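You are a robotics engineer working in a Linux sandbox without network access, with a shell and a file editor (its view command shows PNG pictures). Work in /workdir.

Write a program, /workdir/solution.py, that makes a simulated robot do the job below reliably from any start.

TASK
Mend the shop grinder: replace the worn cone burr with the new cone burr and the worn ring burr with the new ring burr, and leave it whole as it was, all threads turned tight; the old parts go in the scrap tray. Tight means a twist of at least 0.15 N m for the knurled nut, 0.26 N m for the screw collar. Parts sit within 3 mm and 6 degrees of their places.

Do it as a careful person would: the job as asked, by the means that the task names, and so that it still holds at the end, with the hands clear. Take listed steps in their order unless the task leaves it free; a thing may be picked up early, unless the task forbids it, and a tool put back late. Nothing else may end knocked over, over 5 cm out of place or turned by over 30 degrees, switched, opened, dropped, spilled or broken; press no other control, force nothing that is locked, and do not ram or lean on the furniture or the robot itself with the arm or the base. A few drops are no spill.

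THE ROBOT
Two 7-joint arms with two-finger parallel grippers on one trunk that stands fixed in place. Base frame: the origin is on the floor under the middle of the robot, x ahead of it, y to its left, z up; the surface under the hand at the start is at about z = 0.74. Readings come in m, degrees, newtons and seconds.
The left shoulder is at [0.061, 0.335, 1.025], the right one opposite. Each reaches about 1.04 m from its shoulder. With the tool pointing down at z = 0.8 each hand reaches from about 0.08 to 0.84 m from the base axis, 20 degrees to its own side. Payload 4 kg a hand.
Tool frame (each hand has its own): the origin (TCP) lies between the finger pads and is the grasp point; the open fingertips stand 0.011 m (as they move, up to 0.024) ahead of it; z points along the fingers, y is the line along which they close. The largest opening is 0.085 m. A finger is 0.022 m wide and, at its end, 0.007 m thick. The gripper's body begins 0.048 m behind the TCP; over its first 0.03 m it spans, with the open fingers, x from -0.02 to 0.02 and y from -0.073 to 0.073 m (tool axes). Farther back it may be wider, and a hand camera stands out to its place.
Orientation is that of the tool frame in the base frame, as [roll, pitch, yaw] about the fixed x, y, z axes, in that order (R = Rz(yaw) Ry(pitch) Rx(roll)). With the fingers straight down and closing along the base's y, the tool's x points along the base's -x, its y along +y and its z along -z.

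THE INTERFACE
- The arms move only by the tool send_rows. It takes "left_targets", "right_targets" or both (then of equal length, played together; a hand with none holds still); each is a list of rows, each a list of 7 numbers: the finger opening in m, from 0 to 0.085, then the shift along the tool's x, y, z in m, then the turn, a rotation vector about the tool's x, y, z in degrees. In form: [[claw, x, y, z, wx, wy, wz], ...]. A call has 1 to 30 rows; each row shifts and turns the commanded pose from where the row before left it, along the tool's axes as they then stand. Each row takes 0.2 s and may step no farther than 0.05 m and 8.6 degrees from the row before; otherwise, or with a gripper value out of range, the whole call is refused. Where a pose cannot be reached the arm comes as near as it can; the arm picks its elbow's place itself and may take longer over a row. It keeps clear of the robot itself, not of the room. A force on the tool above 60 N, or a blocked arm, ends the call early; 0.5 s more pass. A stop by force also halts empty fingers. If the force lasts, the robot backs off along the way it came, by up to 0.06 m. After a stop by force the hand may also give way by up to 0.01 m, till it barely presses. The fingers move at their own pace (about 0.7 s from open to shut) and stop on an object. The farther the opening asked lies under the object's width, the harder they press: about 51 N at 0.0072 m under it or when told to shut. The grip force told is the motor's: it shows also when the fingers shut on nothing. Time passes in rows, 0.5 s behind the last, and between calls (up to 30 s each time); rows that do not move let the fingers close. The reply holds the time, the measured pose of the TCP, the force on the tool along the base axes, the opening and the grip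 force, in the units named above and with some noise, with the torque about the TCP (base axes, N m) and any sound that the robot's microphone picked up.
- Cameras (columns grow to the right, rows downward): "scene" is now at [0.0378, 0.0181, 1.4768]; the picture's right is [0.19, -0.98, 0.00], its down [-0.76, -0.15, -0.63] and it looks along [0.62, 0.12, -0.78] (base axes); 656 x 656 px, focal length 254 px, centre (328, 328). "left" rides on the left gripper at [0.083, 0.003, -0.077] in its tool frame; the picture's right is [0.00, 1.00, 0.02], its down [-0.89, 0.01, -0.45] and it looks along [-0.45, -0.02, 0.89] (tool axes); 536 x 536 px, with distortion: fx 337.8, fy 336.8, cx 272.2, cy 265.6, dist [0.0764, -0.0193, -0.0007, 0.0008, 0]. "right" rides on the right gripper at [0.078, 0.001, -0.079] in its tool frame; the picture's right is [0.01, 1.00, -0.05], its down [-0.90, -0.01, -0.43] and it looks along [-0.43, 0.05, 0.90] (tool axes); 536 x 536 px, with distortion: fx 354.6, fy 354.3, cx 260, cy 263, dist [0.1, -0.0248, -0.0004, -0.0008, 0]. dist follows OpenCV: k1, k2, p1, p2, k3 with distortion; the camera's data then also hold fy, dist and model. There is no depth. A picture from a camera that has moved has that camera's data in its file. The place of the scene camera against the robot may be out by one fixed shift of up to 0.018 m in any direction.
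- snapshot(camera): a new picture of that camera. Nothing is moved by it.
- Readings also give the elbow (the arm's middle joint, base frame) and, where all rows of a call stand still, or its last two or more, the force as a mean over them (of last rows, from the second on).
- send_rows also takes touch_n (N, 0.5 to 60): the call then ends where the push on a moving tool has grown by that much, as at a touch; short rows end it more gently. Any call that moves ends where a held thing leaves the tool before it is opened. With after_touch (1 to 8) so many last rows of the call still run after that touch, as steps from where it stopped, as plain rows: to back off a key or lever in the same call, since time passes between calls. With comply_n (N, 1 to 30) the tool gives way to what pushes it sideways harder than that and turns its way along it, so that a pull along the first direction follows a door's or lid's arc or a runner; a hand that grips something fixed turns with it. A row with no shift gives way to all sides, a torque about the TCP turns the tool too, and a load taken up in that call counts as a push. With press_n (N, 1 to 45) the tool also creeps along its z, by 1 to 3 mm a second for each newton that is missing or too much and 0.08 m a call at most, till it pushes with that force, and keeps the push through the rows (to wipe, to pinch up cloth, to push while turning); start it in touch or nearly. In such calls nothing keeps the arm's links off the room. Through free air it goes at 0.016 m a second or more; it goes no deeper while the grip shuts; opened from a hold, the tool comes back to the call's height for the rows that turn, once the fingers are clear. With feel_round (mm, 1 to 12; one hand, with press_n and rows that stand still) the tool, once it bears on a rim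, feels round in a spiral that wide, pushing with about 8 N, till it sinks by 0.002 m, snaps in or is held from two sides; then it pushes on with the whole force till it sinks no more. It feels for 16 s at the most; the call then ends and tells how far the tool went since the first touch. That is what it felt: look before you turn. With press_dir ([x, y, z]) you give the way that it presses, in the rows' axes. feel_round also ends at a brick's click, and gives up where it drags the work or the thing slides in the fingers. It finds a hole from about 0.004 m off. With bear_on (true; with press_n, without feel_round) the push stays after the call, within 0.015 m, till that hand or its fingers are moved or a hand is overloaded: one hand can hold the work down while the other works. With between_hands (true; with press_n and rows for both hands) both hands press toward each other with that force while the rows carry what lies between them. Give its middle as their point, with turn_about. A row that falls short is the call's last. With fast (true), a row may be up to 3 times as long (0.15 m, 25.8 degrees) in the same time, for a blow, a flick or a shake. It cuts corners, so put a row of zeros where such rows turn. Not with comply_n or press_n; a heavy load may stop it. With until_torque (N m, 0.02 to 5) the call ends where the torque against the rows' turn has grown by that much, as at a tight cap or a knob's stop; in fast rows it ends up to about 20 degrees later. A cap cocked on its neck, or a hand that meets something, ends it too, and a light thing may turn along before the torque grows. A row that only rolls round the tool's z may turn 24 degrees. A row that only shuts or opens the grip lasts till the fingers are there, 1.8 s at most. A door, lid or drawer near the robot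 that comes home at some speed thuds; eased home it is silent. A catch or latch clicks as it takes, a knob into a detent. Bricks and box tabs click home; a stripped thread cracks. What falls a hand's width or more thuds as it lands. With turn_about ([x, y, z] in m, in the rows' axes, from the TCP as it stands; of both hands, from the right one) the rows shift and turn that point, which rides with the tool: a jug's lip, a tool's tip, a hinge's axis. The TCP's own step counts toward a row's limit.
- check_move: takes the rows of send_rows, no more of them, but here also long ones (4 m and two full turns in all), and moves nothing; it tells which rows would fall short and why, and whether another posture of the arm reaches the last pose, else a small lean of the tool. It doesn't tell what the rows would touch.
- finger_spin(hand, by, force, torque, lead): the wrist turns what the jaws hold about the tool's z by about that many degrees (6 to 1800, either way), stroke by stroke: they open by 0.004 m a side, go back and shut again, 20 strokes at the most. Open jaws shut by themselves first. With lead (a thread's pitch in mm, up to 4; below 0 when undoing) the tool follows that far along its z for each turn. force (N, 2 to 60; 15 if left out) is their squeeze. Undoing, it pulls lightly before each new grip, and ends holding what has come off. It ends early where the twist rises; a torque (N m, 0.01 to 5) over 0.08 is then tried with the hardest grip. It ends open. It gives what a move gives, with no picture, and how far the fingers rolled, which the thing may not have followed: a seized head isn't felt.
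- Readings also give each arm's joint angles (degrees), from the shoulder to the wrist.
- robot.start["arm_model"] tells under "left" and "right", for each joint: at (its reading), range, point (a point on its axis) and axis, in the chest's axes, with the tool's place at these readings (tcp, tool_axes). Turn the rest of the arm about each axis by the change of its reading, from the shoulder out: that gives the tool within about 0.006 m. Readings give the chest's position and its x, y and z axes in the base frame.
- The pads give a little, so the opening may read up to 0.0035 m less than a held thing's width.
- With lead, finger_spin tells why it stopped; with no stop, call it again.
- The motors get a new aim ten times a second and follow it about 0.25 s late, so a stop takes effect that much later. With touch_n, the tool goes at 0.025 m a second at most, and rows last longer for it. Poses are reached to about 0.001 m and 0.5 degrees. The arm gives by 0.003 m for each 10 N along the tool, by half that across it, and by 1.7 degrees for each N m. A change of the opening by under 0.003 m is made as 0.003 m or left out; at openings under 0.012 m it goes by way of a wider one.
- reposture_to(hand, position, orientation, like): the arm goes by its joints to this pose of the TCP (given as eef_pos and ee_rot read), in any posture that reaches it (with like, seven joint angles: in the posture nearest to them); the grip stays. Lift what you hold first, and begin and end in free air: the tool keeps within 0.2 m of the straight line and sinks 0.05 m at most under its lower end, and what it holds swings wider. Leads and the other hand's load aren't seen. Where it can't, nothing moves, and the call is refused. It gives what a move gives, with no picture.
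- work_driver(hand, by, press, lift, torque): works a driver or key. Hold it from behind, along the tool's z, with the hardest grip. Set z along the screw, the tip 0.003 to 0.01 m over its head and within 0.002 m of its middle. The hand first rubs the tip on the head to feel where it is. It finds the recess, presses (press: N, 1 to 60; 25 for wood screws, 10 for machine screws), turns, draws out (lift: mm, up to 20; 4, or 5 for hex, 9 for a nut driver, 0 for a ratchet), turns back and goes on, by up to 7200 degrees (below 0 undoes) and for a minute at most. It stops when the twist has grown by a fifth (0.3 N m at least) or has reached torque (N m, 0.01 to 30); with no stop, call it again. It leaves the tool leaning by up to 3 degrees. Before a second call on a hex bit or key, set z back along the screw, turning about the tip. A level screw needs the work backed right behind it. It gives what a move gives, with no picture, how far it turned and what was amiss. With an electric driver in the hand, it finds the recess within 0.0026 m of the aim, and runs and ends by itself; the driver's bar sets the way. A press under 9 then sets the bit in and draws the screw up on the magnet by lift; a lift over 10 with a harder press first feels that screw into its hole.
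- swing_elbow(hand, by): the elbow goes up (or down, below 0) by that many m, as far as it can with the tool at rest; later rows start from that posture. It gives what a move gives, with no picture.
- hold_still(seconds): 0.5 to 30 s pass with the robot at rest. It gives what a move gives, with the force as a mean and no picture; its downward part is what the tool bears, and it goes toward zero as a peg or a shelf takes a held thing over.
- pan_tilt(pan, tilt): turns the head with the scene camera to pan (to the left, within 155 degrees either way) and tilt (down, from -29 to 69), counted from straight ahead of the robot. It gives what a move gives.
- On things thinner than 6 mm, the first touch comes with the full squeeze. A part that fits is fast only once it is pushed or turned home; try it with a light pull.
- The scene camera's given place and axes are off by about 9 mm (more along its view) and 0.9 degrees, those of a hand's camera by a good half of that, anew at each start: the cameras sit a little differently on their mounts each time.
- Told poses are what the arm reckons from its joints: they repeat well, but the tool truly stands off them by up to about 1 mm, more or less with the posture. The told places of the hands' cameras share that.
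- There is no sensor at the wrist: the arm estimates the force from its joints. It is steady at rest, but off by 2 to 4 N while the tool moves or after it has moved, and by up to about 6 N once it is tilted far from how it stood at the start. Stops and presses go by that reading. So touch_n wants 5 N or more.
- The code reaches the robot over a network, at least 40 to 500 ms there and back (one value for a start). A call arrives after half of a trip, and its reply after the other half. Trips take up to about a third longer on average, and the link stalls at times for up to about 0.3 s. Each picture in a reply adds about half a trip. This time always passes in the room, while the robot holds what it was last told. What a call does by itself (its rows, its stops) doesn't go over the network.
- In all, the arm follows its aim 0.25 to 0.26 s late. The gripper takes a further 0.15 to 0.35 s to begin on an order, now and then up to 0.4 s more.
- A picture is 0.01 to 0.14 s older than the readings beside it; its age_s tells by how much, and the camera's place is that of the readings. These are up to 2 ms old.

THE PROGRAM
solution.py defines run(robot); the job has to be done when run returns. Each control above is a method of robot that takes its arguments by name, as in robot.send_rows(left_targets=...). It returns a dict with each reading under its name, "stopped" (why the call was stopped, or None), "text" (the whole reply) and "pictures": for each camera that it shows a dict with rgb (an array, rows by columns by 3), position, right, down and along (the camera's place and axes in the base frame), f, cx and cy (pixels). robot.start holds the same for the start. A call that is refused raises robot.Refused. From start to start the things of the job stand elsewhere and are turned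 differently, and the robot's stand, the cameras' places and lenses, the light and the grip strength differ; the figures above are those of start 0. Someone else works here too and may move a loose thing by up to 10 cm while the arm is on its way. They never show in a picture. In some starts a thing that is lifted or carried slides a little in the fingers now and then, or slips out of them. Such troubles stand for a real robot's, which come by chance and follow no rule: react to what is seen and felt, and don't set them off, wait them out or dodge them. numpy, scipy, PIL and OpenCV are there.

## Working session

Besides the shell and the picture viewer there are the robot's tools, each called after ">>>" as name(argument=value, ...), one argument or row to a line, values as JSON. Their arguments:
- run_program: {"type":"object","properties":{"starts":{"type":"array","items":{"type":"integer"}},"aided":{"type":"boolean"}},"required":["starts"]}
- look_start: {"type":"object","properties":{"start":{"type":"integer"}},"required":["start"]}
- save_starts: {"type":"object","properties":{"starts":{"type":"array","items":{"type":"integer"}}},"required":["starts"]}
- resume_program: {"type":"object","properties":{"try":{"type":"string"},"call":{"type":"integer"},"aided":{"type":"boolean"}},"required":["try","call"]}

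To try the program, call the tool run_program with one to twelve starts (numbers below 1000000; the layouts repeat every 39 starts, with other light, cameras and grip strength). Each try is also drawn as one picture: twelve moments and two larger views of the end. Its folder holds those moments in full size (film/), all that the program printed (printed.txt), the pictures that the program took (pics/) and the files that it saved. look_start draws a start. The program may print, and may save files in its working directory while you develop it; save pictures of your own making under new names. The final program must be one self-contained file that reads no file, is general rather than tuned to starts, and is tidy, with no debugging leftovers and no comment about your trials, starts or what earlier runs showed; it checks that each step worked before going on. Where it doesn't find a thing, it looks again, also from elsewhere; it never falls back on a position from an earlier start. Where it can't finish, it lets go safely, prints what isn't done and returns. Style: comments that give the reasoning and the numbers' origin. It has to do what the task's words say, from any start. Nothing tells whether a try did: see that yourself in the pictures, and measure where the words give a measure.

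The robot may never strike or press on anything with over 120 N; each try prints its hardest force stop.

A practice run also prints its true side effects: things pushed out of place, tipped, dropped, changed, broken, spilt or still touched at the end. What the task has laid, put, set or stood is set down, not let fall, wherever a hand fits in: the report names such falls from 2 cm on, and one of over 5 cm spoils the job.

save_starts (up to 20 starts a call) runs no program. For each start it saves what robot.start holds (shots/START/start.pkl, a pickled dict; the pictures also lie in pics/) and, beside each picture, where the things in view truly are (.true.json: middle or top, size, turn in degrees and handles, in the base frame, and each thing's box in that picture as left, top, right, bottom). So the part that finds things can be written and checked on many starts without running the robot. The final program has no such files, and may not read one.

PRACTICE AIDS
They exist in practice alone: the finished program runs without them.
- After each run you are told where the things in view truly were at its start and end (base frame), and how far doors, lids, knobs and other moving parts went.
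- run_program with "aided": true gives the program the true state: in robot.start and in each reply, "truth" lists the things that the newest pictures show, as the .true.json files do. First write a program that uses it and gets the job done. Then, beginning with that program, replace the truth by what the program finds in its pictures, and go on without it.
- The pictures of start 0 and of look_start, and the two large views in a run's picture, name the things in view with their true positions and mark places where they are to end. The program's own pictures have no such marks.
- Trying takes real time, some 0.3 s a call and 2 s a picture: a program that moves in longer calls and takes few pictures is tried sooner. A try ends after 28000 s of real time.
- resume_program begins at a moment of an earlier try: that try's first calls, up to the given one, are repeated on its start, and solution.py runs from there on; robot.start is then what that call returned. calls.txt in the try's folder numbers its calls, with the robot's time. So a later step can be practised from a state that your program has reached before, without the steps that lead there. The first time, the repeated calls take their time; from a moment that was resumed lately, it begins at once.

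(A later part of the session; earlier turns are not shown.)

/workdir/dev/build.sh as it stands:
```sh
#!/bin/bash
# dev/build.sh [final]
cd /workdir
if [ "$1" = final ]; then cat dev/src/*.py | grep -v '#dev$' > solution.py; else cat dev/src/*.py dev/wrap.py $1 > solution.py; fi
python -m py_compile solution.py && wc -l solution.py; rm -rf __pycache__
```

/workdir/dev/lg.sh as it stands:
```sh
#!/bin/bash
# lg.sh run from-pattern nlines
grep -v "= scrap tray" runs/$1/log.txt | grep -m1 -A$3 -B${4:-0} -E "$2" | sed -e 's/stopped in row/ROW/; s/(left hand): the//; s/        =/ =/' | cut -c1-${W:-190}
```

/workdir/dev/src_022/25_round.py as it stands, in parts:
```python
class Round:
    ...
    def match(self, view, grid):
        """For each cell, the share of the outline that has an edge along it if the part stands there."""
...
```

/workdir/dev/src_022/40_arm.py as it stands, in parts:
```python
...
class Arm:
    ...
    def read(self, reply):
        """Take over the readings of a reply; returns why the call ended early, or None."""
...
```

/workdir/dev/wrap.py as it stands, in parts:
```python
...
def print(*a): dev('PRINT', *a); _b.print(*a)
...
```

>>> run_program(
  starts=[15,16,17,18,19,20,21,22],
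  aided=true,
)

```text
start 15: the program ran to its end; ended at 814 s after 521 calls; force stops 0; side effects: none; picture: runs/023_start15/film.png
truly, at the start (base frame, m): new cone burr middle [0.67, -0.004, 0.759], turned -19.0 degrees; new ring burr middle [0.661, 0.326, 0.759], turned -104.0 degrees; bean hopper middle [0.574, 0.266, 0.949], turned -88.0 degrees; hopper lid middle [0.574, 0.266, 1.002], turned -88.0 degrees; screw collar middle [0.574, 0.266, 0.889], turned -88.0 degrees; scrap tray top [0.667, 0.495, 0.752], turned -107.0 degrees; outlet gate middle [0.457, -0.073, 0.792], turned -81.0 degrees; slotted block middle [0.457, -0.073, 0.76], turned -81.0 degrees; washing-up liquid middle [0.443, 0.442, 0.843], turned 137.0 degrees; white bush middle [0.525, -0.086, 0.759], turned -101.0 degrees
truly, at the end (base frame, m): new cone burr middle [0.67, -0.004, 0.759], turned -19.0 degrees; new ring burr middle [0.661, 0.326, 0.759], turned -104.0 degrees; spacer ring middle [0.574, 0.266, 0.892], turned -87.0 degrees; bean hopper middle [0.711, 0.18, 0.791], turned -65.0 degrees; finger guard middle [0.71, 0.18, 0.79], turned -65.0 degrees; hopper lid middle [0.528, 0.092, 0.763], turned -107.0 degrees; knurled nut middle [0.769, 0.285, 0.757], turned 49.0 degrees; screw collar middle [0.431, 0.173, 0.772], turned -133.0 degrees; worn cone burr middle [0.574, 0.266, 0.877], turned -88.0 degrees; worn ring burr middle [0.674, 0.515, 0.763], turned -138.0 degrees; scrap tray top [0.667, 0.495, 0.752], turned -107.0 degrees; scrap tray middle [0.667, 0.495, 0.763], turned -107.0 degrees; washing-up liquid middle [0.443, 0.442, 0.843], turned 137.0 degrees
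Beginning this step anew, as the nut slipped out of the fingers.
Beginning this step anew, as the nut is not to be found.
Beginning this step anew, as the nut is not to be found.
Beginning this step anew, as the nut is not to be found.
Beginning this step anew, as the nut is not to be found.
Stopped, as the nut gave trouble 5 times. Not done: take off the nut, take off the spacer, take off the worn cone burr, fit the new cone burr, fit the spacer, fit the nut, fit the new ring burr, fit the collar, fit the hopper, fit the lid.

start 16: the program ran to its end; ended at 1363 s after 862 calls; force stops 0; side effects: gr cone worn was dropped, not set down; picture: runs/023_start16/film.png
truly, at the start (base frame, m): new cone burr middle [0.575, 0.077, 0.761], turned 60.0 degrees; new ring burr middle [0.65, 0.15, 0.76], turned 60.0 degrees; bean hopper middle [0.606, 0.256, 0.96], turned -87.0 degrees; hopper lid middle [0.606, 0.256, 1.016], turned -87.0 degrees; screw collar middle [0.606, 0.256, 0.897], turned -87.0 degrees; scrap tray top [0.693, 0.478, 0.752], turned -77.0 degrees; outlet gate middle [0.525, -0.067, 0.794], turned -100.0 degrees; chaff brush middle [0.511, 0.451, 0.848], turned -127.0 degrees
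truly, at the end (base frame, m): new cone burr middle [0.516, -0.035, 0.763], turned -3.0 degrees; new ring burr middle [0.65, 0.15, 0.76], turned 60.0 degrees; spacer ring middle [0.434, 0.322, 0.752], turned -55.0 degrees; bean hopper middle [0.746, 0.326, 0.794], turned -96.0 degrees; finger guard middle [0.745, 0.326, 0.793], turned -95.0 degrees; hopper lid middle [0.674, 0.03, 0.765], turned -135.0 degrees; knurled nut middle [0.474, 0.354, 0.757], turned 100.0 degrees; screw collar middle [0.481, 0.135, 0.773], turned 32.0 degrees; worn cone burr middle [0.703, 0.443, 0.764], turned -57.0 degrees; worn ring burr middle [0.689, 0.498, 0.763], turned -94.0 degrees; scrap tray top [0.693, 0.478, 0.752], turned -77.0 degrees; chaff brush middle [0.511, 0.451, 0.848], turned -127.0 degrees
Beginning this step anew, as the worn cone burr slipped out of the fingers.
Beginning this step anew, as the new cone burr slipped out of the fingers.
Beginning this step anew, as the new cone burr is not to be found.
Beginning this step anew, as the new cone burr is not to be found.
Beginning this step anew, as the new cone burr is not to be found.
Beginning this step anew, as the new cone burr is not to be found.
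Stopped, as the new cone burr gave trouble 5 times. Not done: fit the new cone burr, fit the spacer, fit the nut, fit the new ring burr, fit the collar, fit the hopper, fit the lid.

start 17: the program ran to its end; ended at 1290 s after 733 calls; force stops 0; side effects: none; picture: runs/023_start17/film.png
truly, at the start (base frame, m): new cone burr middle [0.591, 0.106, 0.749], turned -121.0 degrees; new ring burr middle [0.66, 0.043, 0.748], turned 8.0 degrees; bean hopper middle [0.653, 0.255, 0.946], turned -89.0 degrees; hopper lid middle [0.653, 0.255, 1.002], turned -89.0 degrees; screw collar middle [0.653, 0.255, 0.884], turned -89.0 degrees; scrap tray top [0.741, 0.439, 0.74], turned -103.0 degrees; washing-up liquid middle [0.533, 0.476, 0.831], turned 166.0 degrees; outlet gate middle [0.553, -0.098, 0.784], turned -104.0 degrees
truly, at the end (base frame, m): new cone burr middle [0.654, 0.255, 0.87], turned -89.0 degrees; new ring burr middle [0.66, 0.043, 0.748], turned 8.0 degrees; spacer ring middle [0.653, 0.255, 0.887], turned -60.0 degrees; bean hopper middle [0.509, 0.369, 0.782], turned 171.0 degrees; finger guard middle [0.509, 0.368, 0.781], turned 172.0 degrees; hopper lid middle [0.534, 0.012, 0.753], turned -101.0 degrees; knurled nut middle [0.633, 0.174, 0.746], turned -167.0 degrees; screw collar middle [0.714, 0.125, 0.761], turned 127.0 degrees; worn cone burr middle [0.733, 0.403, 0.753], turned 59.0 degrees; worn ring burr middle [0.745, 0.458, 0.752], turned -57.0 degrees; scrap tray top [0.741, 0.439, 0.74], turned -103.0 degrees; scrap tray middle [0.741, 0.439, 0.751], turned -103.0 degrees; washing-up liquid middle [0.533, 0.476, 0.831], turned 166.0 degrees
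Beginning this step anew, as the nut slipped out of the fingers.
Beginning this step anew, as the nut is not to be found.
Beginning this step anew, as the nut is not to be found.
Beginning this step anew, as the nut is not to be found.
Beginning this step anew, as the nut is not to be found.
Stopped, as the nut gave trouble 5 times. Not done: fit the nut, fit the new ring burr, fit the collar, fit the hopper, fit the lid.

start 18: the program ran to its end; ended at 847 s after 551 calls; force stops 0; side effects: gr lid was dropped, not set down; picture: runs/023_start18/film.png
truly, at the start (base frame, m): new cone burr middle [0.531, 0.007, 0.744], turned 113.0 degrees; new ring burr middle [0.526, -0.098, 0.743], turned -51.0 degrees; bean hopper middle [0.584, 0.2, 0.945], turned -92.0 degrees; hopper lid middle [0.584, 0.2, 1.002], turned -92.0 degrees; screw collar middle [0.584, 0.2, 0.882], turned -92.0 degrees; scrap tray top [0.697, 0.408, 0.735], turned -103.0 degrees; outlet gate middle [0.508, -0.175, 0.773], turned -87.0 degrees; slotted block middle [0.508, -0.175, 0.742], turned -87.0 degrees; white bush middle [0.589, -0.165, 0.744], turned -85.0 degrees
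truly, at the end (base frame, m): new cone burr middle [0.531, 0.007, 0.744], turned 113.0 degrees; new ring burr middle [0.526, -0.098, 0.743], turned -51.0 degrees; bean hopper middle [0.584, 0.2, 0.945], turned -92.0 degrees; finger guard middle [0.584, 0.2, 0.944], turned -92.0 degrees; hopper lid middle [0.557, 0.341, 0.748], turned 100.0 degrees; screw collar middle [0.584, 0.2, 0.882], turned -92.0 degrees; scrap tray top [0.697, 0.408, 0.735], turned -103.0 degrees; scrap tray middle [0.697, 0.408, 0.747], turned -103.0 degrees
Beginning this step anew, as the lid slipped out of the fingers.
Beginning this step anew, as the lid is not to be found.
Beginning this step anew, as the lid is not to be found.
Beginning this step anew, as the lid is not to be found.
Beginning this step anew, as the lid could not be picked up.
Stopped, as the lid gave trouble 5 times. Not done: take off the lid, take off the hopper, take off the collar, take off the worn ring burr, take off the nut, take off the spacer, take off the worn cone burr, fit the new cone burr, fit the spacer, fit the nut, fit the new ring burr, fit the collar, fit the hopper, fit the lid.

start 19: the program ran to its end; ended at 753 s after 488 calls; force stops 0; side effects: none; picture: runs/023_start19/film.png
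truly, at the start (base frame, m): new cone burr middle [0.566, -0.012, 0.753], turned -48.0 degrees; new ring burr middle [0.668, -0.068, 0.752], turned 154.0 degrees; bean hopper middle [0.65, 0.088, 0.942], turned -102.0 degrees; hopper lid middle [0.65, 0.088, 0.995], turned -102.0 degrees; screw collar middle [0.65, 0.088, 0.882], turned -102.0 degrees; scrap tray top [0.773, 0.254, 0.746], turned -116.0 degrees; outlet gate middle [0.435, -0.214, 0.788], turned -77.0 degrees; washing-up liquid middle [0.57, 0.259, 0.837], turned -8.0 degrees; slotted block middle [0.435, -0.214, 0.754], turned -77.0 degrees
truly, at the end (base frame, m): new cone burr middle [0.566, -0.014, 0.753], turned -48.0 degrees; new ring burr middle [0.668, -0.068, 0.752], turned 154.0 degrees; spacer ring middle [0.65, 0.088, 0.886], turned -102.0 degrees; bean hopper middle [0.662, 0.339, 0.785], turned 154.0 degrees; finger guard middle [0.661, 0.339, 0.784], turned 154.0 degrees; hopper lid middle [0.551, -0.125, 0.757], turned -18.0 degrees; knurled nut middle [0.65, 0.088, 0.898], turned -102.0 degrees; screw collar middle [0.576, 0.022, 0.776], turned -138.0 degrees; worn cone burr middle [0.65, 0.088, 0.87], turned -102.0 degrees; worn ring burr middle [0.65, 0.088, 0.869], turned -102.0 degrees; scrap tray top [0.773, 0.254, 0.746], turned -116.0 degrees; washing-up liquid middle [0.57, 0.259, 0.837], turned -8.0 degrees; scrap tray middle [0.773, 0.254, 0.757], turned -116.0 degrees; outlet gate middle [0.435, -0.214, 0.788], turned -77.0 degrees
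Beginning this step anew, as the collar slipped out of the fingers.
Beginning this step anew, as the collar is not to be found.
Beginning this step anew, as the collar is not to be found.
Beginning this step anew, as the collar is not to be found.
Beginning this step anew, as the collar is not to be found.
Stopped, as the collar gave trouble 5 times. Not done: take off the collar, take off the worn ring burr, take off the nut, take off the spacer, take off the worn cone burr, fit the new cone burr, fit the spacer, fit the nut, fit the new ring burr, fit the collar, fit the hopper, fit the lid.

start 20: the program ran to its end; ended at 2041 s after 1164 calls; force stops 0; side effects: gr ring worn was dropped, not set down; gr cone worn was dropped, not set down; picture: runs/023_start20/film.png
truly, at the start (base frame, m): new cone burr middle [0.494, 0.13, 0.76], turned -161.0 degrees; new ring burr middle [0.649, -0.015, 0.76], turned 117.0 degrees; bean hopper middle [0.645, 0.127, 0.954], turned -93.0 degrees; hopper lid middle [0.645, 0.127, 1.008], turned -93.0 degrees; screw collar middle [0.645, 0.127, 0.893], turned 152.0 degrees; scrap tray top [0.769, 0.319, 0.752], turned -98.0 degrees; outlet gate middle [0.503, -0.187, 0.792], turned -138.0 degrees; slotted block middle [0.503, -0.187, 0.76], turned -138.0 degrees
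truly, at the end (base frame, m): new cone burr middle [0.645, 0.127, 0.88], turned -91.0 degrees; new ring burr middle [0.649, -0.015, 0.76], turned 117.0 degrees; spacer ring middle [0.646, 0.127, 0.896], turned -6.0 degrees; bean hopper middle [0.512, -0.072, 0.793], turned -116.0 degrees; finger guard middle [0.512, -0.071, 0.792], turned -116.0 degrees; hopper lid middle [0.629, 0.304, 0.764], turned -75.0 degrees; knurled nut middle [0.585, 0.101, 0.772], turned 98.0 degrees; screw collar middle [0.505, 0.233, 0.773], turned -20.0 degrees; worn cone burr middle [0.769, 0.284, 0.764], turned 101.0 degrees; worn ring burr middle [0.558, 0.457, 0.771], turned -37.0 degrees; scrap tray top [0.773, 0.32, 0.752], turned -98.0 degrees
Beginning this step anew, as the worn ring burr slipped out of the fingers.
Beginning this step anew, as the worn ring burr is not to be found.
Beginning this step anew, as the worn ring burr is not to be found.
Beginning this step anew, as the worn ring burr is not to be found.
Beginning this step anew, as the worn ring burr is not to be found.
The worn ring burr is not set down in the tray, as the worn ring burr gave trouble 5 times.
Beginning this step anew, as the nut slipped out of the fingers.
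Beginning this step anew, as the nut slipped out of the fingers.
Beginning this step anew, as the spacer slipped out of the fingers.
Beginning this step anew, as the worn cone burr slipped out of the fingers.
Beginning this step anew, as the nut slipped out of the fingers.
Beginning this step anew, as the nut is not to be found.
Beginning this step anew, as the nut is not to be found.
Beginning this step anew, as the nut is not to be found.
Beginning this step anew, as the nut is not to be found.
Stopped, as the nut gave trouble 5 times. Not done: fit the nut, fit the new ring burr, fit the collar, fit the hopper, fit the lid.

start 21: the program ran to its end; ended at 661 s after 414 calls; force stops 0; side effects: gr collar on the floor; picture: runs/023_start21/film.png
truly, at the start (base frame, m): new cone burr middle [0.794, 0.271, 0.746], turned 72.0 degrees; new ring burr middle [0.56, 0.048, 0.745], turned 44.0 degrees; bean hopper middle [0.676, 0.215, 0.945], turned -92.0 degrees; hopper lid middle [0.676, 0.215, 1.001], turned -92.0 degrees; screw collar middle [0.676, 0.215, 0.882], turned 23.0 degrees; scrap tray top [0.771, 0.389, 0.737], turned -73.0 degrees; outlet gate middle [0.565, -0.141, 0.778], turned -102.0 degrees; slotted block middle [0.565, -0.141, 0.745], turned -102.0 degrees; chaff brush middle [0.727, 0.088, 0.833], turned 30.0 degrees
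truly, at the end (base frame, m): new cone burr middle [0.794, 0.271, 0.746], turned 72.0 degrees; new ring burr middle [0.56, 0.048, 0.745], turned 44.0 degrees; spacer ring middle [0.676, 0.215, 0.885], turned -92.0 degrees; bean hopper middle [0.674, 0.013, 0.779], turned 5.0 degrees; finger guard middle [0.674, 0.012, 0.778], turned 5.0 degrees; hopper lid middle [0.59, 0.382, 0.75], turned -75.0 degrees; knurled nut middle [0.676, 0.215, 0.898], turned -92.0 degrees; screw collar middle [0.429, -0.137, 0.024], turned -114.0 degrees; worn cone burr middle [0.676, 0.215, 0.868], turned -92.0 degrees; worn ring burr middle [0.676, 0.215, 0.867], turned -92.0 degrees; scrap tray top [0.771, 0.389, 0.737], turned -73.0 degrees; thick bleach bottle middle [1.016, 0.32, 0.866], turned -4.0 degrees; chaff brush middle [0.727, 0.088, 0.833], turned 30.0 degrees; scrap tray middle [0.771, 0.389, 0.749], turned -73.0 degrees
Beginning this step anew, as the collar slipped out of the fingers.
Beginning this step anew, as the collar is not to be found.
Beginning this step anew, as the collar is not to be found.
Beginning this step anew, as the collar is not to be found.
Beginning this step anew, as the collar is not to be found.
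Stopped, as the collar gave trouble 5 times. Not done: take off the collar, take off the worn ring burr, take off the nut, take off the spacer, take off the worn cone burr, fit the new cone burr, fit the spacer, fit the nut, fit the new ring burr, fit the collar, fit the hopper, fit the lid.

start 22: the program ran to its end; ended at 1600 s after 1037 calls; force stops 0; side effects: gr collar on the floor; gr cone worn was dropped, not set down; picture: runs/023_start22/film.png
truly, at the start (base frame, m): new cone burr middle [0.565, -0.006, 0.754], turned 149.0 degrees; new ring burr middle [0.502, -0.061, 0.753], turned -27.0 degrees; bean hopper middle [0.589, 0.123, 0.944], turned -92.0 degrees; hopper lid middle [0.589, 0.123, 0.997], turned -92.0 degrees; screw collar middle [0.589, 0.123, 0.884], turned -92.0 degrees; scrap tray top [0.683, 0.312, 0.746], turned -93.0 degrees; outlet gate middle [0.434, -0.244, 0.788], turned -122.0 degrees; slotted block middle [0.434, -0.244, 0.754], turned -122.0 degrees
truly, at the end (base frame, m): 
Beginning this step anew, as the worn ring burr slipped out of the fingers.
Beginning this step anew, as the nut slipped out of the fingers.
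Beginning this step anew, as the worn cone burr slipped out of the fingers.
Beginning this step anew, as the new ring burr slipped out of the fingers.
Beginning this step anew, as the collar is not to be found.
Beginning this step anew, as the collar is not to be found.
Beginning this step anew, as the collar is not to be found.
Beginning this step anew, as the collar is not to be found.
Beginning this step anew, as the collar is not to be found.
Stopped, as the collar gave trouble 5 times. Not done: fit the collar, fit the hopper, fit the lid.
```

```bash
cd /workdir && for s in 15 16 17 18 19 20 21 22; do echo "== $s"; grep -hE "^(INJECT|PRINT.*slipped|slide|seat)" runs/023_start$s/log.txt | cut -c1-130; done
```

```text
== 15
INJECT ('nut', 'park') row 11 of 14 [-0.004  0.012 -0.   ]
PRINT Beginning this step anew, as the nut slipped out of the fingers.
== 16
INJECT ('worn cone burr', 'scrap') row 0 of 3 [-0.     0.     0.028]
PRINT Beginning this step anew, as the worn cone burr slipped out of the fingers.
INJECT ('new cone burr', 'put_on') row 3 of 7 [-0.008 -0.025 -0.   ]
PRINT Beginning this step anew, as the new cone burr slipped out of the fingers.
== 17
seat new cone burr [0. 0.] [ 0.0835  0.4869 -0.0625]
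seat spacer [0. 0.] [-0.0913  0.1797 -0.6286]
INJECT ('nut', 'put_on') row 6 of 17 [ 0.001 -0.01  -0.   ]
PRINT Beginning this step anew, as the nut slipped out of the fingers.
== 18
INJECT ('lid', 'park') row 2 of 7 [-0.012 -0.024 -0.   ]
PRINT Beginning this step anew, as the lid slipped out of the fingers.
== 19
INJECT ('collar', 'park') row 12 of 29 [ 0.    -0.006 -0.   ]
PRINT Beginning this step anew, as the collar slipped out of the fingers.
== 20
INJECT ('worn ring burr', 'scrap') row 2 of 9 [ 0.006 -0.027 -0.   ]
PRINT Beginning this step anew, as the worn ring burr slipped out of the fingers.
PRINT Beginning this step anew, as the nut slipped out of the fingers.
PRINT Beginning this step anew, as the nut slipped out of the fingers.
INJECT ('spacer', 'park') row 2 of 4 [-0.    -0.     0.023]
PRINT Beginning this step anew, as the spacer slipped out of the fingers.
INJECT ('worn cone burr', 'scrap') row 1 of 3 [-0.001 -0.004  0.029]
PRINT Beginning this step anew, as the worn cone burr slipped out of the fingers.
seat new cone burr [0. 0.] [0.2592 0.0185 2.3426]
seat spacer [0. 0.] [0.3537 0.2689 0.1975]
INJECT ('nut', 'put_on') row 17 of 29 [-0.005 -0.004  0.   ]
PRINT Beginning this step anew, as the nut slipped out of the fingers.
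== 21
INJECT ('collar', 'park') row 8 of 24 [ 0.001 -0.007  0.   ]
PRINT Beginning this step anew, as the collar slipped out of the fingers.
== 22
INJECT ('worn ring burr', 'scrap') row 2 of 5 [-0.     0.    -0.004]
PRINT Beginning this step anew, as the worn ring burr slipped out of the fingers.
INJECT ('nut', 'park') row 1 of 5 [-0.     0.    -0.005]
PRINT Beginning this step anew, as the nut slipped out of the fingers.
INJECT ('worn cone burr', 'scrap') row 5 of 7 [-0.02  -0.016  0.   ]
PRINT Beginning this step anew, as the worn cone burr slipped out of the fingers.
seat new cone burr [0. 0.] [-0.2686  0.0184 -0.3153]
seat spacer [0. 0.] [0.2732 0.0209 0.108 ]
seat nut [0. 0.] [ 0.0214 -0.2866  0.144 ]
INJECT ('new ring burr', 'put_on') row 1 of 8 [-0.017 -0.024  0.   ]
PRINT Beginning this step anew, as the new ring burr slipped out of the fingers.
seat new ring burr [0. 0.] [-0.0493 -0.0115 -0.6298]
```

```bash
cd /workdir && for s in 15 16 17 18 19 20 21 22; do echo "== $s"; python - <<E
import re
L=open('runs/023_start$s/log.txt').read().split('\n')
N={'lid': 'hopper lid', 'hopper': 'bean hopper', 'collar': 'screw collar', 'nut': 'knurled nut', 'spacer': 'spacer ring'}
for i,l in enumerate(L):
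    m=re.match(r'PRINT.*as the (.*) slipped',l)
    if m:
        n=N.get(m.group(1),m.group(1))
        prev=[x for x in L[max(0,i-8):i] if ' send ' in x]
        print(n,'|',[re.search(r'p=\[[^]]*\]',x).group(0) for x in prev[-3:]])
        for x in L[i:i+400]:
            if x.strip().startswith('= '+n): print('   ',x.strip()[:140]); break
E
done
```

```text
== 15
knurled nut | ['p=[0.5753 0.265 0.9676]', 'p=[0.735 0.3192 0.9658]', 'p=[0.735 0.319 0.9659]']
== 16
worn cone burr | ['p=[0.7012 0.4442 0.9745]', 'p=[0.7022 0.4445 0.8928]', 'p=[0.702 0.4444 0.8917]']
    = worn cone burr [0.715, 0.432, 0.764] yaw -74.0 tilt 0 [0.752, 0.777]
new cone burr | ['p=[0.5748 0.0759 0.9826]', 'p=[0.6023 0.2301 0.9838]', 'p=[0.6024 0.2304 0.9839]']
== 17
knurled nut | ['p=[0.6152 0.0979 0.9592]', 'p=[0.6349 0.1812 0.9586]', 'p=[0.6349 0.181 0.9588]']
== 18
hopper lid | ['p=[0.5845 0.1998 1.0558]', 'p=[0.5555 0.3334 1.0549]', 'p=[0.5558 0.333 1.0547]']
    = hopper lid [0.561, 0.337, 0.748] yaw 100.0 tilt 180 [0.73, 0.765]
== 19
screw collar | ['p=[0.6508 0.0884 0.9774]', 'p=[0.5658 0.0582 0.978]', 'p=[0.5663 0.0581 0.9774]']
== 20
worn ring burr | ['p=[0.7168 0.2442 0.9675]', 'p=[0.7168 0.2446 0.967]']
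knurled nut | ['p=[0.6449 0.1272 0.9452]', 'p=[0.6448 0.1276 0.9697]', 'p=[0.4923 0.064 0.9693]']
    = knurled nut [0.51, 0.077, 0.757] yaw -22.0 tilt 0 [0.748, 0.765]
knurled nut | ['p=[0.5101 0.0766 0.7971]', 'p=[0.5101 0.0767 0.8782]', 'p=[0.4856 0.0624 0.8773]']
    = knurled nut [0.498, 0.071, 0.757] yaw -54.0 tilt 0 [0.748, 0.765]
spacer ring | ['p=[0.5167 0.3299 0.9668]', 'p=[0.5176 0.3306 0.8762]', 'p=[0.5171 0.3296 0.8763]']
    = spacer ring [0.539, 0.336, 0.752] yaw -18.0 tilt 180 [0.748, 0.756]
worn cone burr | ['p=[0.7678 0.2843 0.9775]', 'p=[0.7677 0.2842 0.8896]', 'p=[0.7677 0.2843 0.8897]']
    = worn cone burr [0.743, 0.291, 0.764] yaw 57.0 tilt 0 [0.752, 0.777]
knurled nut | ['p=[0.4763 0.0561 0.9735]', 'p=[0.5922 0.1051 0.9728]', 'p=[0.5922 0.1052 0.9736]']
== 21
screw collar | ['p=[0.6745 0.2152 0.9764]', 'p=[0.6048 0.1779 0.9768]', 'p=[0.6048 0.1783 0.977]']
    = screw collar [0.429, -0.137, 0.024] yaw -114.0 tilt 99 [-0.021, 0.069]
== 22
worn ring burr | ['p=[0.5885 0.1238 0.8987]', 'p=[0.5887 0.1239 0.9201]', 'p=[0.5887 0.1239 0.92]']
    = worn ring burr [0.589, 0.122, 0.87] yaw -97.0 tilt 0 [0.859, 0.881]
knurled nut | ['p=[0.5885 0.1233 0.9372]', 'p=[0.589 0.1233 0.9567]', 'p=[0.5888 0.123 0.9566]']
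    = knurled nut [0.589, 0.123, 0.905] yaw -93.0 tilt 0 [0.896, 0.913]
worn cone burr | ['p=[0.5884 0.1234 0.9699]', 'p=[0.6801 0.2784 0.9705]', 'p=[0.68 0.2784 0.9706]']
    = worn cone burr [0.688, 0.288, 0.758] yaw -116.0 tilt 0 [0.746, 0.77]
new ring burr | ['p=[0.4292 -0.0513 0.9712]', 'p=[0.5091 0.0363 0.9701]', 'p=[0.5091 0.0365 0.9715]']
    = new ring burr [0.496, 0.018, 0.753] yaw -175.0 tilt 180 [0.742, 0.764]
```

```bash
cd /workdir && grep -n "PRINT" runs/020_start31/log.txt runs/020_start28/log.txt runs/021_*/log.txt | cut -c1-160 | head -30; W=170 dev/lg.sh 020_start31 "PRINT" 16 7; echo; W=170 dev/lg.sh 023_start16 "INJECT" 45 0 | grep -v snapshot | cut -c1-120
```

```text
runs/020_start31/log.txt:1338:PRINT The grinder is not mended: the lid slipped out of the fingers.
runs/020_start28/log.txt:808:PRINT The grinder is not mended: the new cone burr is not to be found.
runs/021_start1/log.txt:530:PRINT Beginning this step anew, as the nut is not to be found.
runs/021_start1/log.txt:919:PRINT Beginning this step anew, as the new cone burr does not sit right.
runs/021_start1/log.txt:1273:PRINT Beginning this step anew, as the new ring burr does not sit right.
runs/021_start1/log.txt:1337:PRINT Beginning this step anew, as the new ring burr does not sit right.
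runs/021_start23/log.txt:146:PRINT Beginning this step anew, as the lid is not to be found.
runs/021_start23/log.txt:847:PRINT Beginning this step anew, as the new cone burr does not sit right.
runs/021_start23/log.txt:978:PRINT Beginning this step anew, as the spacer does not sit right.
runs/021_start23/log.txt:1555:PRINT Beginning this step anew, as the lid does not sit right.
runs/021_start23/log.txt:1619:PRINT Beginning this step anew, as the lid is not to be found.
runs/021_start28/log.txt:148:PRINT Beginning this step anew, as the lid is not to be found.
runs/021_start28/log.txt:215:PRINT Beginning this step anew, as the lid is not to be found.
runs/021_start28/log.txt:424:PRINT Beginning this step anew, as the collar is not to be found.
runs/021_start28/log.txt:490:PRINT Beginning this step anew, as the collar is not to be found.
runs/021_start28/log.txt:741:PRINT Beginning this step anew, as the worn ring burr is not to be found.
runs/021_start28/log.txt:773:PRINT Beginning this step anew, as the worn ring burr slipped out of the fingers.
runs/021_start28/log.txt:775:PRINT Beginning this step anew, as the arm was stopped (stopped in row 1 (left hand): the held thing left the tool; the commanded p
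runs/021_start28/log.txt:921:PRINT Beginning this step anew, as the worn ring burr could not be picked up.
runs/021_start28/log.txt:1107:PRINT Beginning this step anew, as the worn ring burr could not be picked up.
runs/021_start28/log.txt:1108:PRINT Stopped, as the worn ring burr gave trouble 5 times. Not done: take off the worn ring burr, take off the nut, take off the s
runs/021_start31/log.txt:284:PRINT Beginning this step anew, as the collar is not to be found.
runs/021_start31/log.txt:590:PRINT Beginning this step anew, as the nut is not to be found.
runs/021_start31/log.txt:656:PRINT Beginning this step anew, as the nut is not to be found.
runs/021_start31/log.txt:734:PRINT Beginning this step anew, as the nut is not to be found.
runs/021_start31/log.txt:817:PRINT Beginning this step anew, as the nut is not to be found.
runs/021_start31/log.txt:1061:PRINT Beginning this step anew, as the spacer is not to be found.
runs/021_start31/log.txt:1902:PRINT Beginning this step anew, as the lid slipped out of the fingers.
runs/021_start31/log.txt:1969:PRINT Beginning this step anew, as the lid does not sit right.
runs/021_start31/log.txt:2026:PRINT Beginning this step anew, as the lid does not sit right.
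  777 send n=1 c=17.3  t=1408.1 p=[0.5266 -0.0471 0.7924] r=[179.6 0.0 -39.7] w=0.0252 g=93.8 F=[0.2 1.6 0.3] T=[-0.34 0.01 0.14] q3=-4.7  
 = hopper lid [0.527, -0.048, 0.768] yaw -113.0 tilt 0 [0.751, 0.784]
  778 snapshot {'camera': 'left'}
INHAND lid 0.52 [-0.24 -0.2  -0.  ] size 1.006 [0.67] hold [ 0.4 -0.1 41. ]
travel [0.6342 0.106  1.049 ] 179.875 0.0 level 0.317
  779 send n=9 c=17.3  t=1409.7 p=[0.5272 -0.0467 0.9023] r=[179.6 0.1 -39.7] w=0.0176 g=0.1 F=[0.6 1.4 0.4] T=[-0.42 -0.05 0.2] q3=-5.2 ROW 4  held thing left the tool; 
 = hopper lid [0.528, -0.046, 0.748] yaw -113.0 tilt 0 [0.731, 0.765]
PRINT The grinder is not mended: the lid slipped out of the fingers.
real 11:48:15 1335 cpu 15

INJECT ('worn cone burr', 'scrap') row 0 of 3 [-0.     0.     0.028]
  413 send n=3 c=31.3  t=770.2 p=[0.7022 0.4445 0.8928] r=[-179.8 0.0 -65.3] w=0.0313 g=0.0 F=[-1.2 -0.3 0.3] T=[0.0 -0.
  414 send n=1 c=15.3  t=771.4 p=[0.702 0.4444 0.8917] r=[-179.9 0.0 -65.3] w=0.0151 g=0.1 F=[-1.4 2.1 0.5] T=[-0.3 -0.2
PRINT Beginning this step anew, as the worn cone burr slipped out of the fingers.
  415 send n=1 c=25.3  t=772.6 p=[0.702 0.4444 0.8917] r=[-179.9 0.0 -65.3] w=0.0251 g=0.0 F=[-1.5 2.2 0.5] T=[-0.3 -0.2
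  416 send n=9 c=25.3  t=775.0 p=[0.7019 0.4443 0.9316] r=[-179.9 0.0 -65.3] w=0.0251 g=0.0 F=[2.0 2.1 -0.2] T=[-0.28 0.
carry worn cone burr 1 elbow -0.0405
travel [0.7022 0.4442 0.8393] 90.0 0.0 level 0.182
  417 send n=2 c=85.0  t=776.5 p=[0.7019 0.4441 0.932] r=[-179.8 0.0 -80.4] w=0.0853 g=0.0 F=[-2.6 1.3 0.0] T=[-0.3 -0.2
  418 send n=4 c=85.0  t=777.9 p=[0.7017 0.4439 0.8395] r=[179.8 0.0 -80.3] w=0.0853 g=0.0 F=[0.2 0.8 1.0] T=[-0.24 -0.0
  419 send n=1 c=85.0  t=778.7 p=[0.7016 0.444 0.8394] r=[179.8 0.0 -80.3] w=0.0853 g=0.0 F=[-0.1 0.5 0.8] T=[-0.17 -0.1
 = worn cone burr [0.715, 0.432, 0.764] yaw -74.0 tilt 0 [0.752, 0.777]
travel [0.7022 0.4442 0.8393] 180.0 0.0 level 0.1
  421 send n=1 c=85.0  t=779.7 p=[0.7022 0.4442 0.85] r=[179.8 0.0 -80.3] w=0.0853 g=0.1 F=[-0.4 0.9 -0.6] T=[-0.18 -0.0
  422 send n=11 c=85.0  t=782.5 p=[0.7023 0.4432 0.8495] r=[179.9 0.3 9.6] w=0.0853 g=0.2 F=[-2.1 0.5 0.5] T=[-0.22 -0.3
  423 send n=1 c=85.0  t=783.3 p=[0.7015 0.4439 0.8395] r=[180.0 0.1 10.0] w=0.0853 g=0.0 F=[-1.5 1.7 0.5] T=[-0.24 -0.1
  424 send n=1 c=85.0  t=784.1 p=[0.7015 0.4439 0.8394] r=[180.0 0.1 9.9] w=0.0853 g=0.0 F=[-1.3 1.8 0.6] T=[-0.25 -0.15
inspect worn cone burr 0.09 [0.4  0.48 0.68 0.83 0.53 0.37 0.34 0.24 0.25]
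inspect dz 3.5445 [1.   0.96]
slot [0.0072 0.0099] 16.0
VS worn cone burr [0.7161 0.4324 0.7529] [1.1 0.4 0.9]
pick worn cone burr 90.0 0.0 0.0105
travel [0.7161 0.4324 0.837 ] 90.0 0.0 level 0.1
  426 send n=1 c=34.3  t=785.7 p=[0.7019 0.444 0.8495] r=[180.0 0.1 10.0] w=0.0343 g=0.1 F=[0.0 2.5 0.0] T=[-0.45 -0.12 
  427 send n=11 c=34.3  t=788.5 p=[0.7164 0.4325 0.849] r=[179.8 0.1 -81.4] w=0.0343 g=0.0 F=[-2.1 0.3 -0.8] T=[-0.25 -0
  428 send n=1 c=34.3  t=789.2 p=[0.7158 0.4316 0.838] r=[179.8 0.1 -81.5] w=0.0343 g=0.0 F=[-1.0 1.3 -0.3] T=[-0.28 -0.
  429 send n=7 c=34.3 {'touch_n': 6} t=791.2 p=[0.7159 0.4317 0.8065] r=[179.9 0.1 -81.4] w=0.0343 g=0.0 F=[-2.0 -0.5 0.
  430 send n=1 c=34.3  t=792.0 p=[0.7164 0.4328 0.8046] r=[179.8 0.1 -81.4] w=0.0343 g=0.2 F=[-1.6 0.9 0.1] T=[-0.29 -0.
  431 send n=2 c=34.3 {'touch_n': 6} t=793.0 p=[0.7163 0.4326 0.7986] r=[179.8 0.1 -81.4] w=0.0343 g=0.1 F=[-0.8 0.5 0.3
  432 send n=1 c=34.3  t=793.8 p=[0.7159 0.4325 0.7964] r=[-179.6 -0.2 -81.9] w=0.0343 g=0.1 F=[-0.4 2.5 -0.6] T=[-0.41 
  433 send n=4 c=34.3 {'touch_n': 6} t=795.2 p=[0.7159 0.4321 0.791] r=[-179.6 -0.2 -81.9] w=0.0343 g=0.0 F=[-2.9 1.5 0.
  434 send n=1 c=15.3  t=797.2 p=[0.716 0.4322 0.7913] r=[-179.6 -0.2 -81.9] w=0.0232 g=36.0 F=[-2.9 1.4 0.8] T=[-0.26 -
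grip worn cone burr -0.1
  435 send n=3 c=15.3  t=798.4 p=[0.7161 0.4327 0.8104] r=[-179.6 -0.2 -81.9] w=0.0232 g=35.8 F=[-1.2 1.3 -2.5] T=[-0.35
 = worn cone burr [0.715, 0.432, 0.783] yaw -74.0 tilt 0 [0.771, 0.796]
travel [0.7025 0.4437 0.8918] 105.0 0.0 level 0.142
  436 send n=3 c=15.3  t=799.6 p=[0.715 0.4328 0.8921] r=[-179.6 -0.2 -81.9] w=0.0232 g=36.0 F=[-1.5 0.2 -0.8] T=[-0.16 
 = worn cone burr [0.715, 0.432, 0.865] yaw -73.0 tilt 0 [0.853, 0.878]
  437 send n=2 c=15.3  t=800.7 p=[0.7018 0.444 0.8925] r=[-179.8 -0.3 -65.7] w=0.0232 g=36.2 F=[-2.1 1.2 0.0] T=[-0.32 -
 = worn cone burr [0.701, 0.443, 0.866] yaw -57.0 tilt 0 [0.853, 0.878]
  438 send n=6 c=15.3  t=802.5 p=[0.7022 0.4444 0.8419] r=[-179.9 -0.3 -65.8] w=0.0232 g=35.7 F=[-0.7 0.9 0.9] T=[-0.2 -
 = worn cone burr [0.701, 0.444, 0.815] yaw -57.0 tilt 0 [0.802, 0.828]
  439 send n=7 c=15.3 {'touch_n': 6} t=804.5 p=[0.7022 0.444 0.8076] r=[-179.9 -0.3 -65.8] w=0.0232 g=36.1 F=[-0.5 -1.4 
 = worn cone burr [0.702, 0.443, 0.781] yaw -57.0 tilt 0 [0.768, 0.794]
```

```bash
cd /workdir && dev/build.sh
```

```text
1414 solution.py
```

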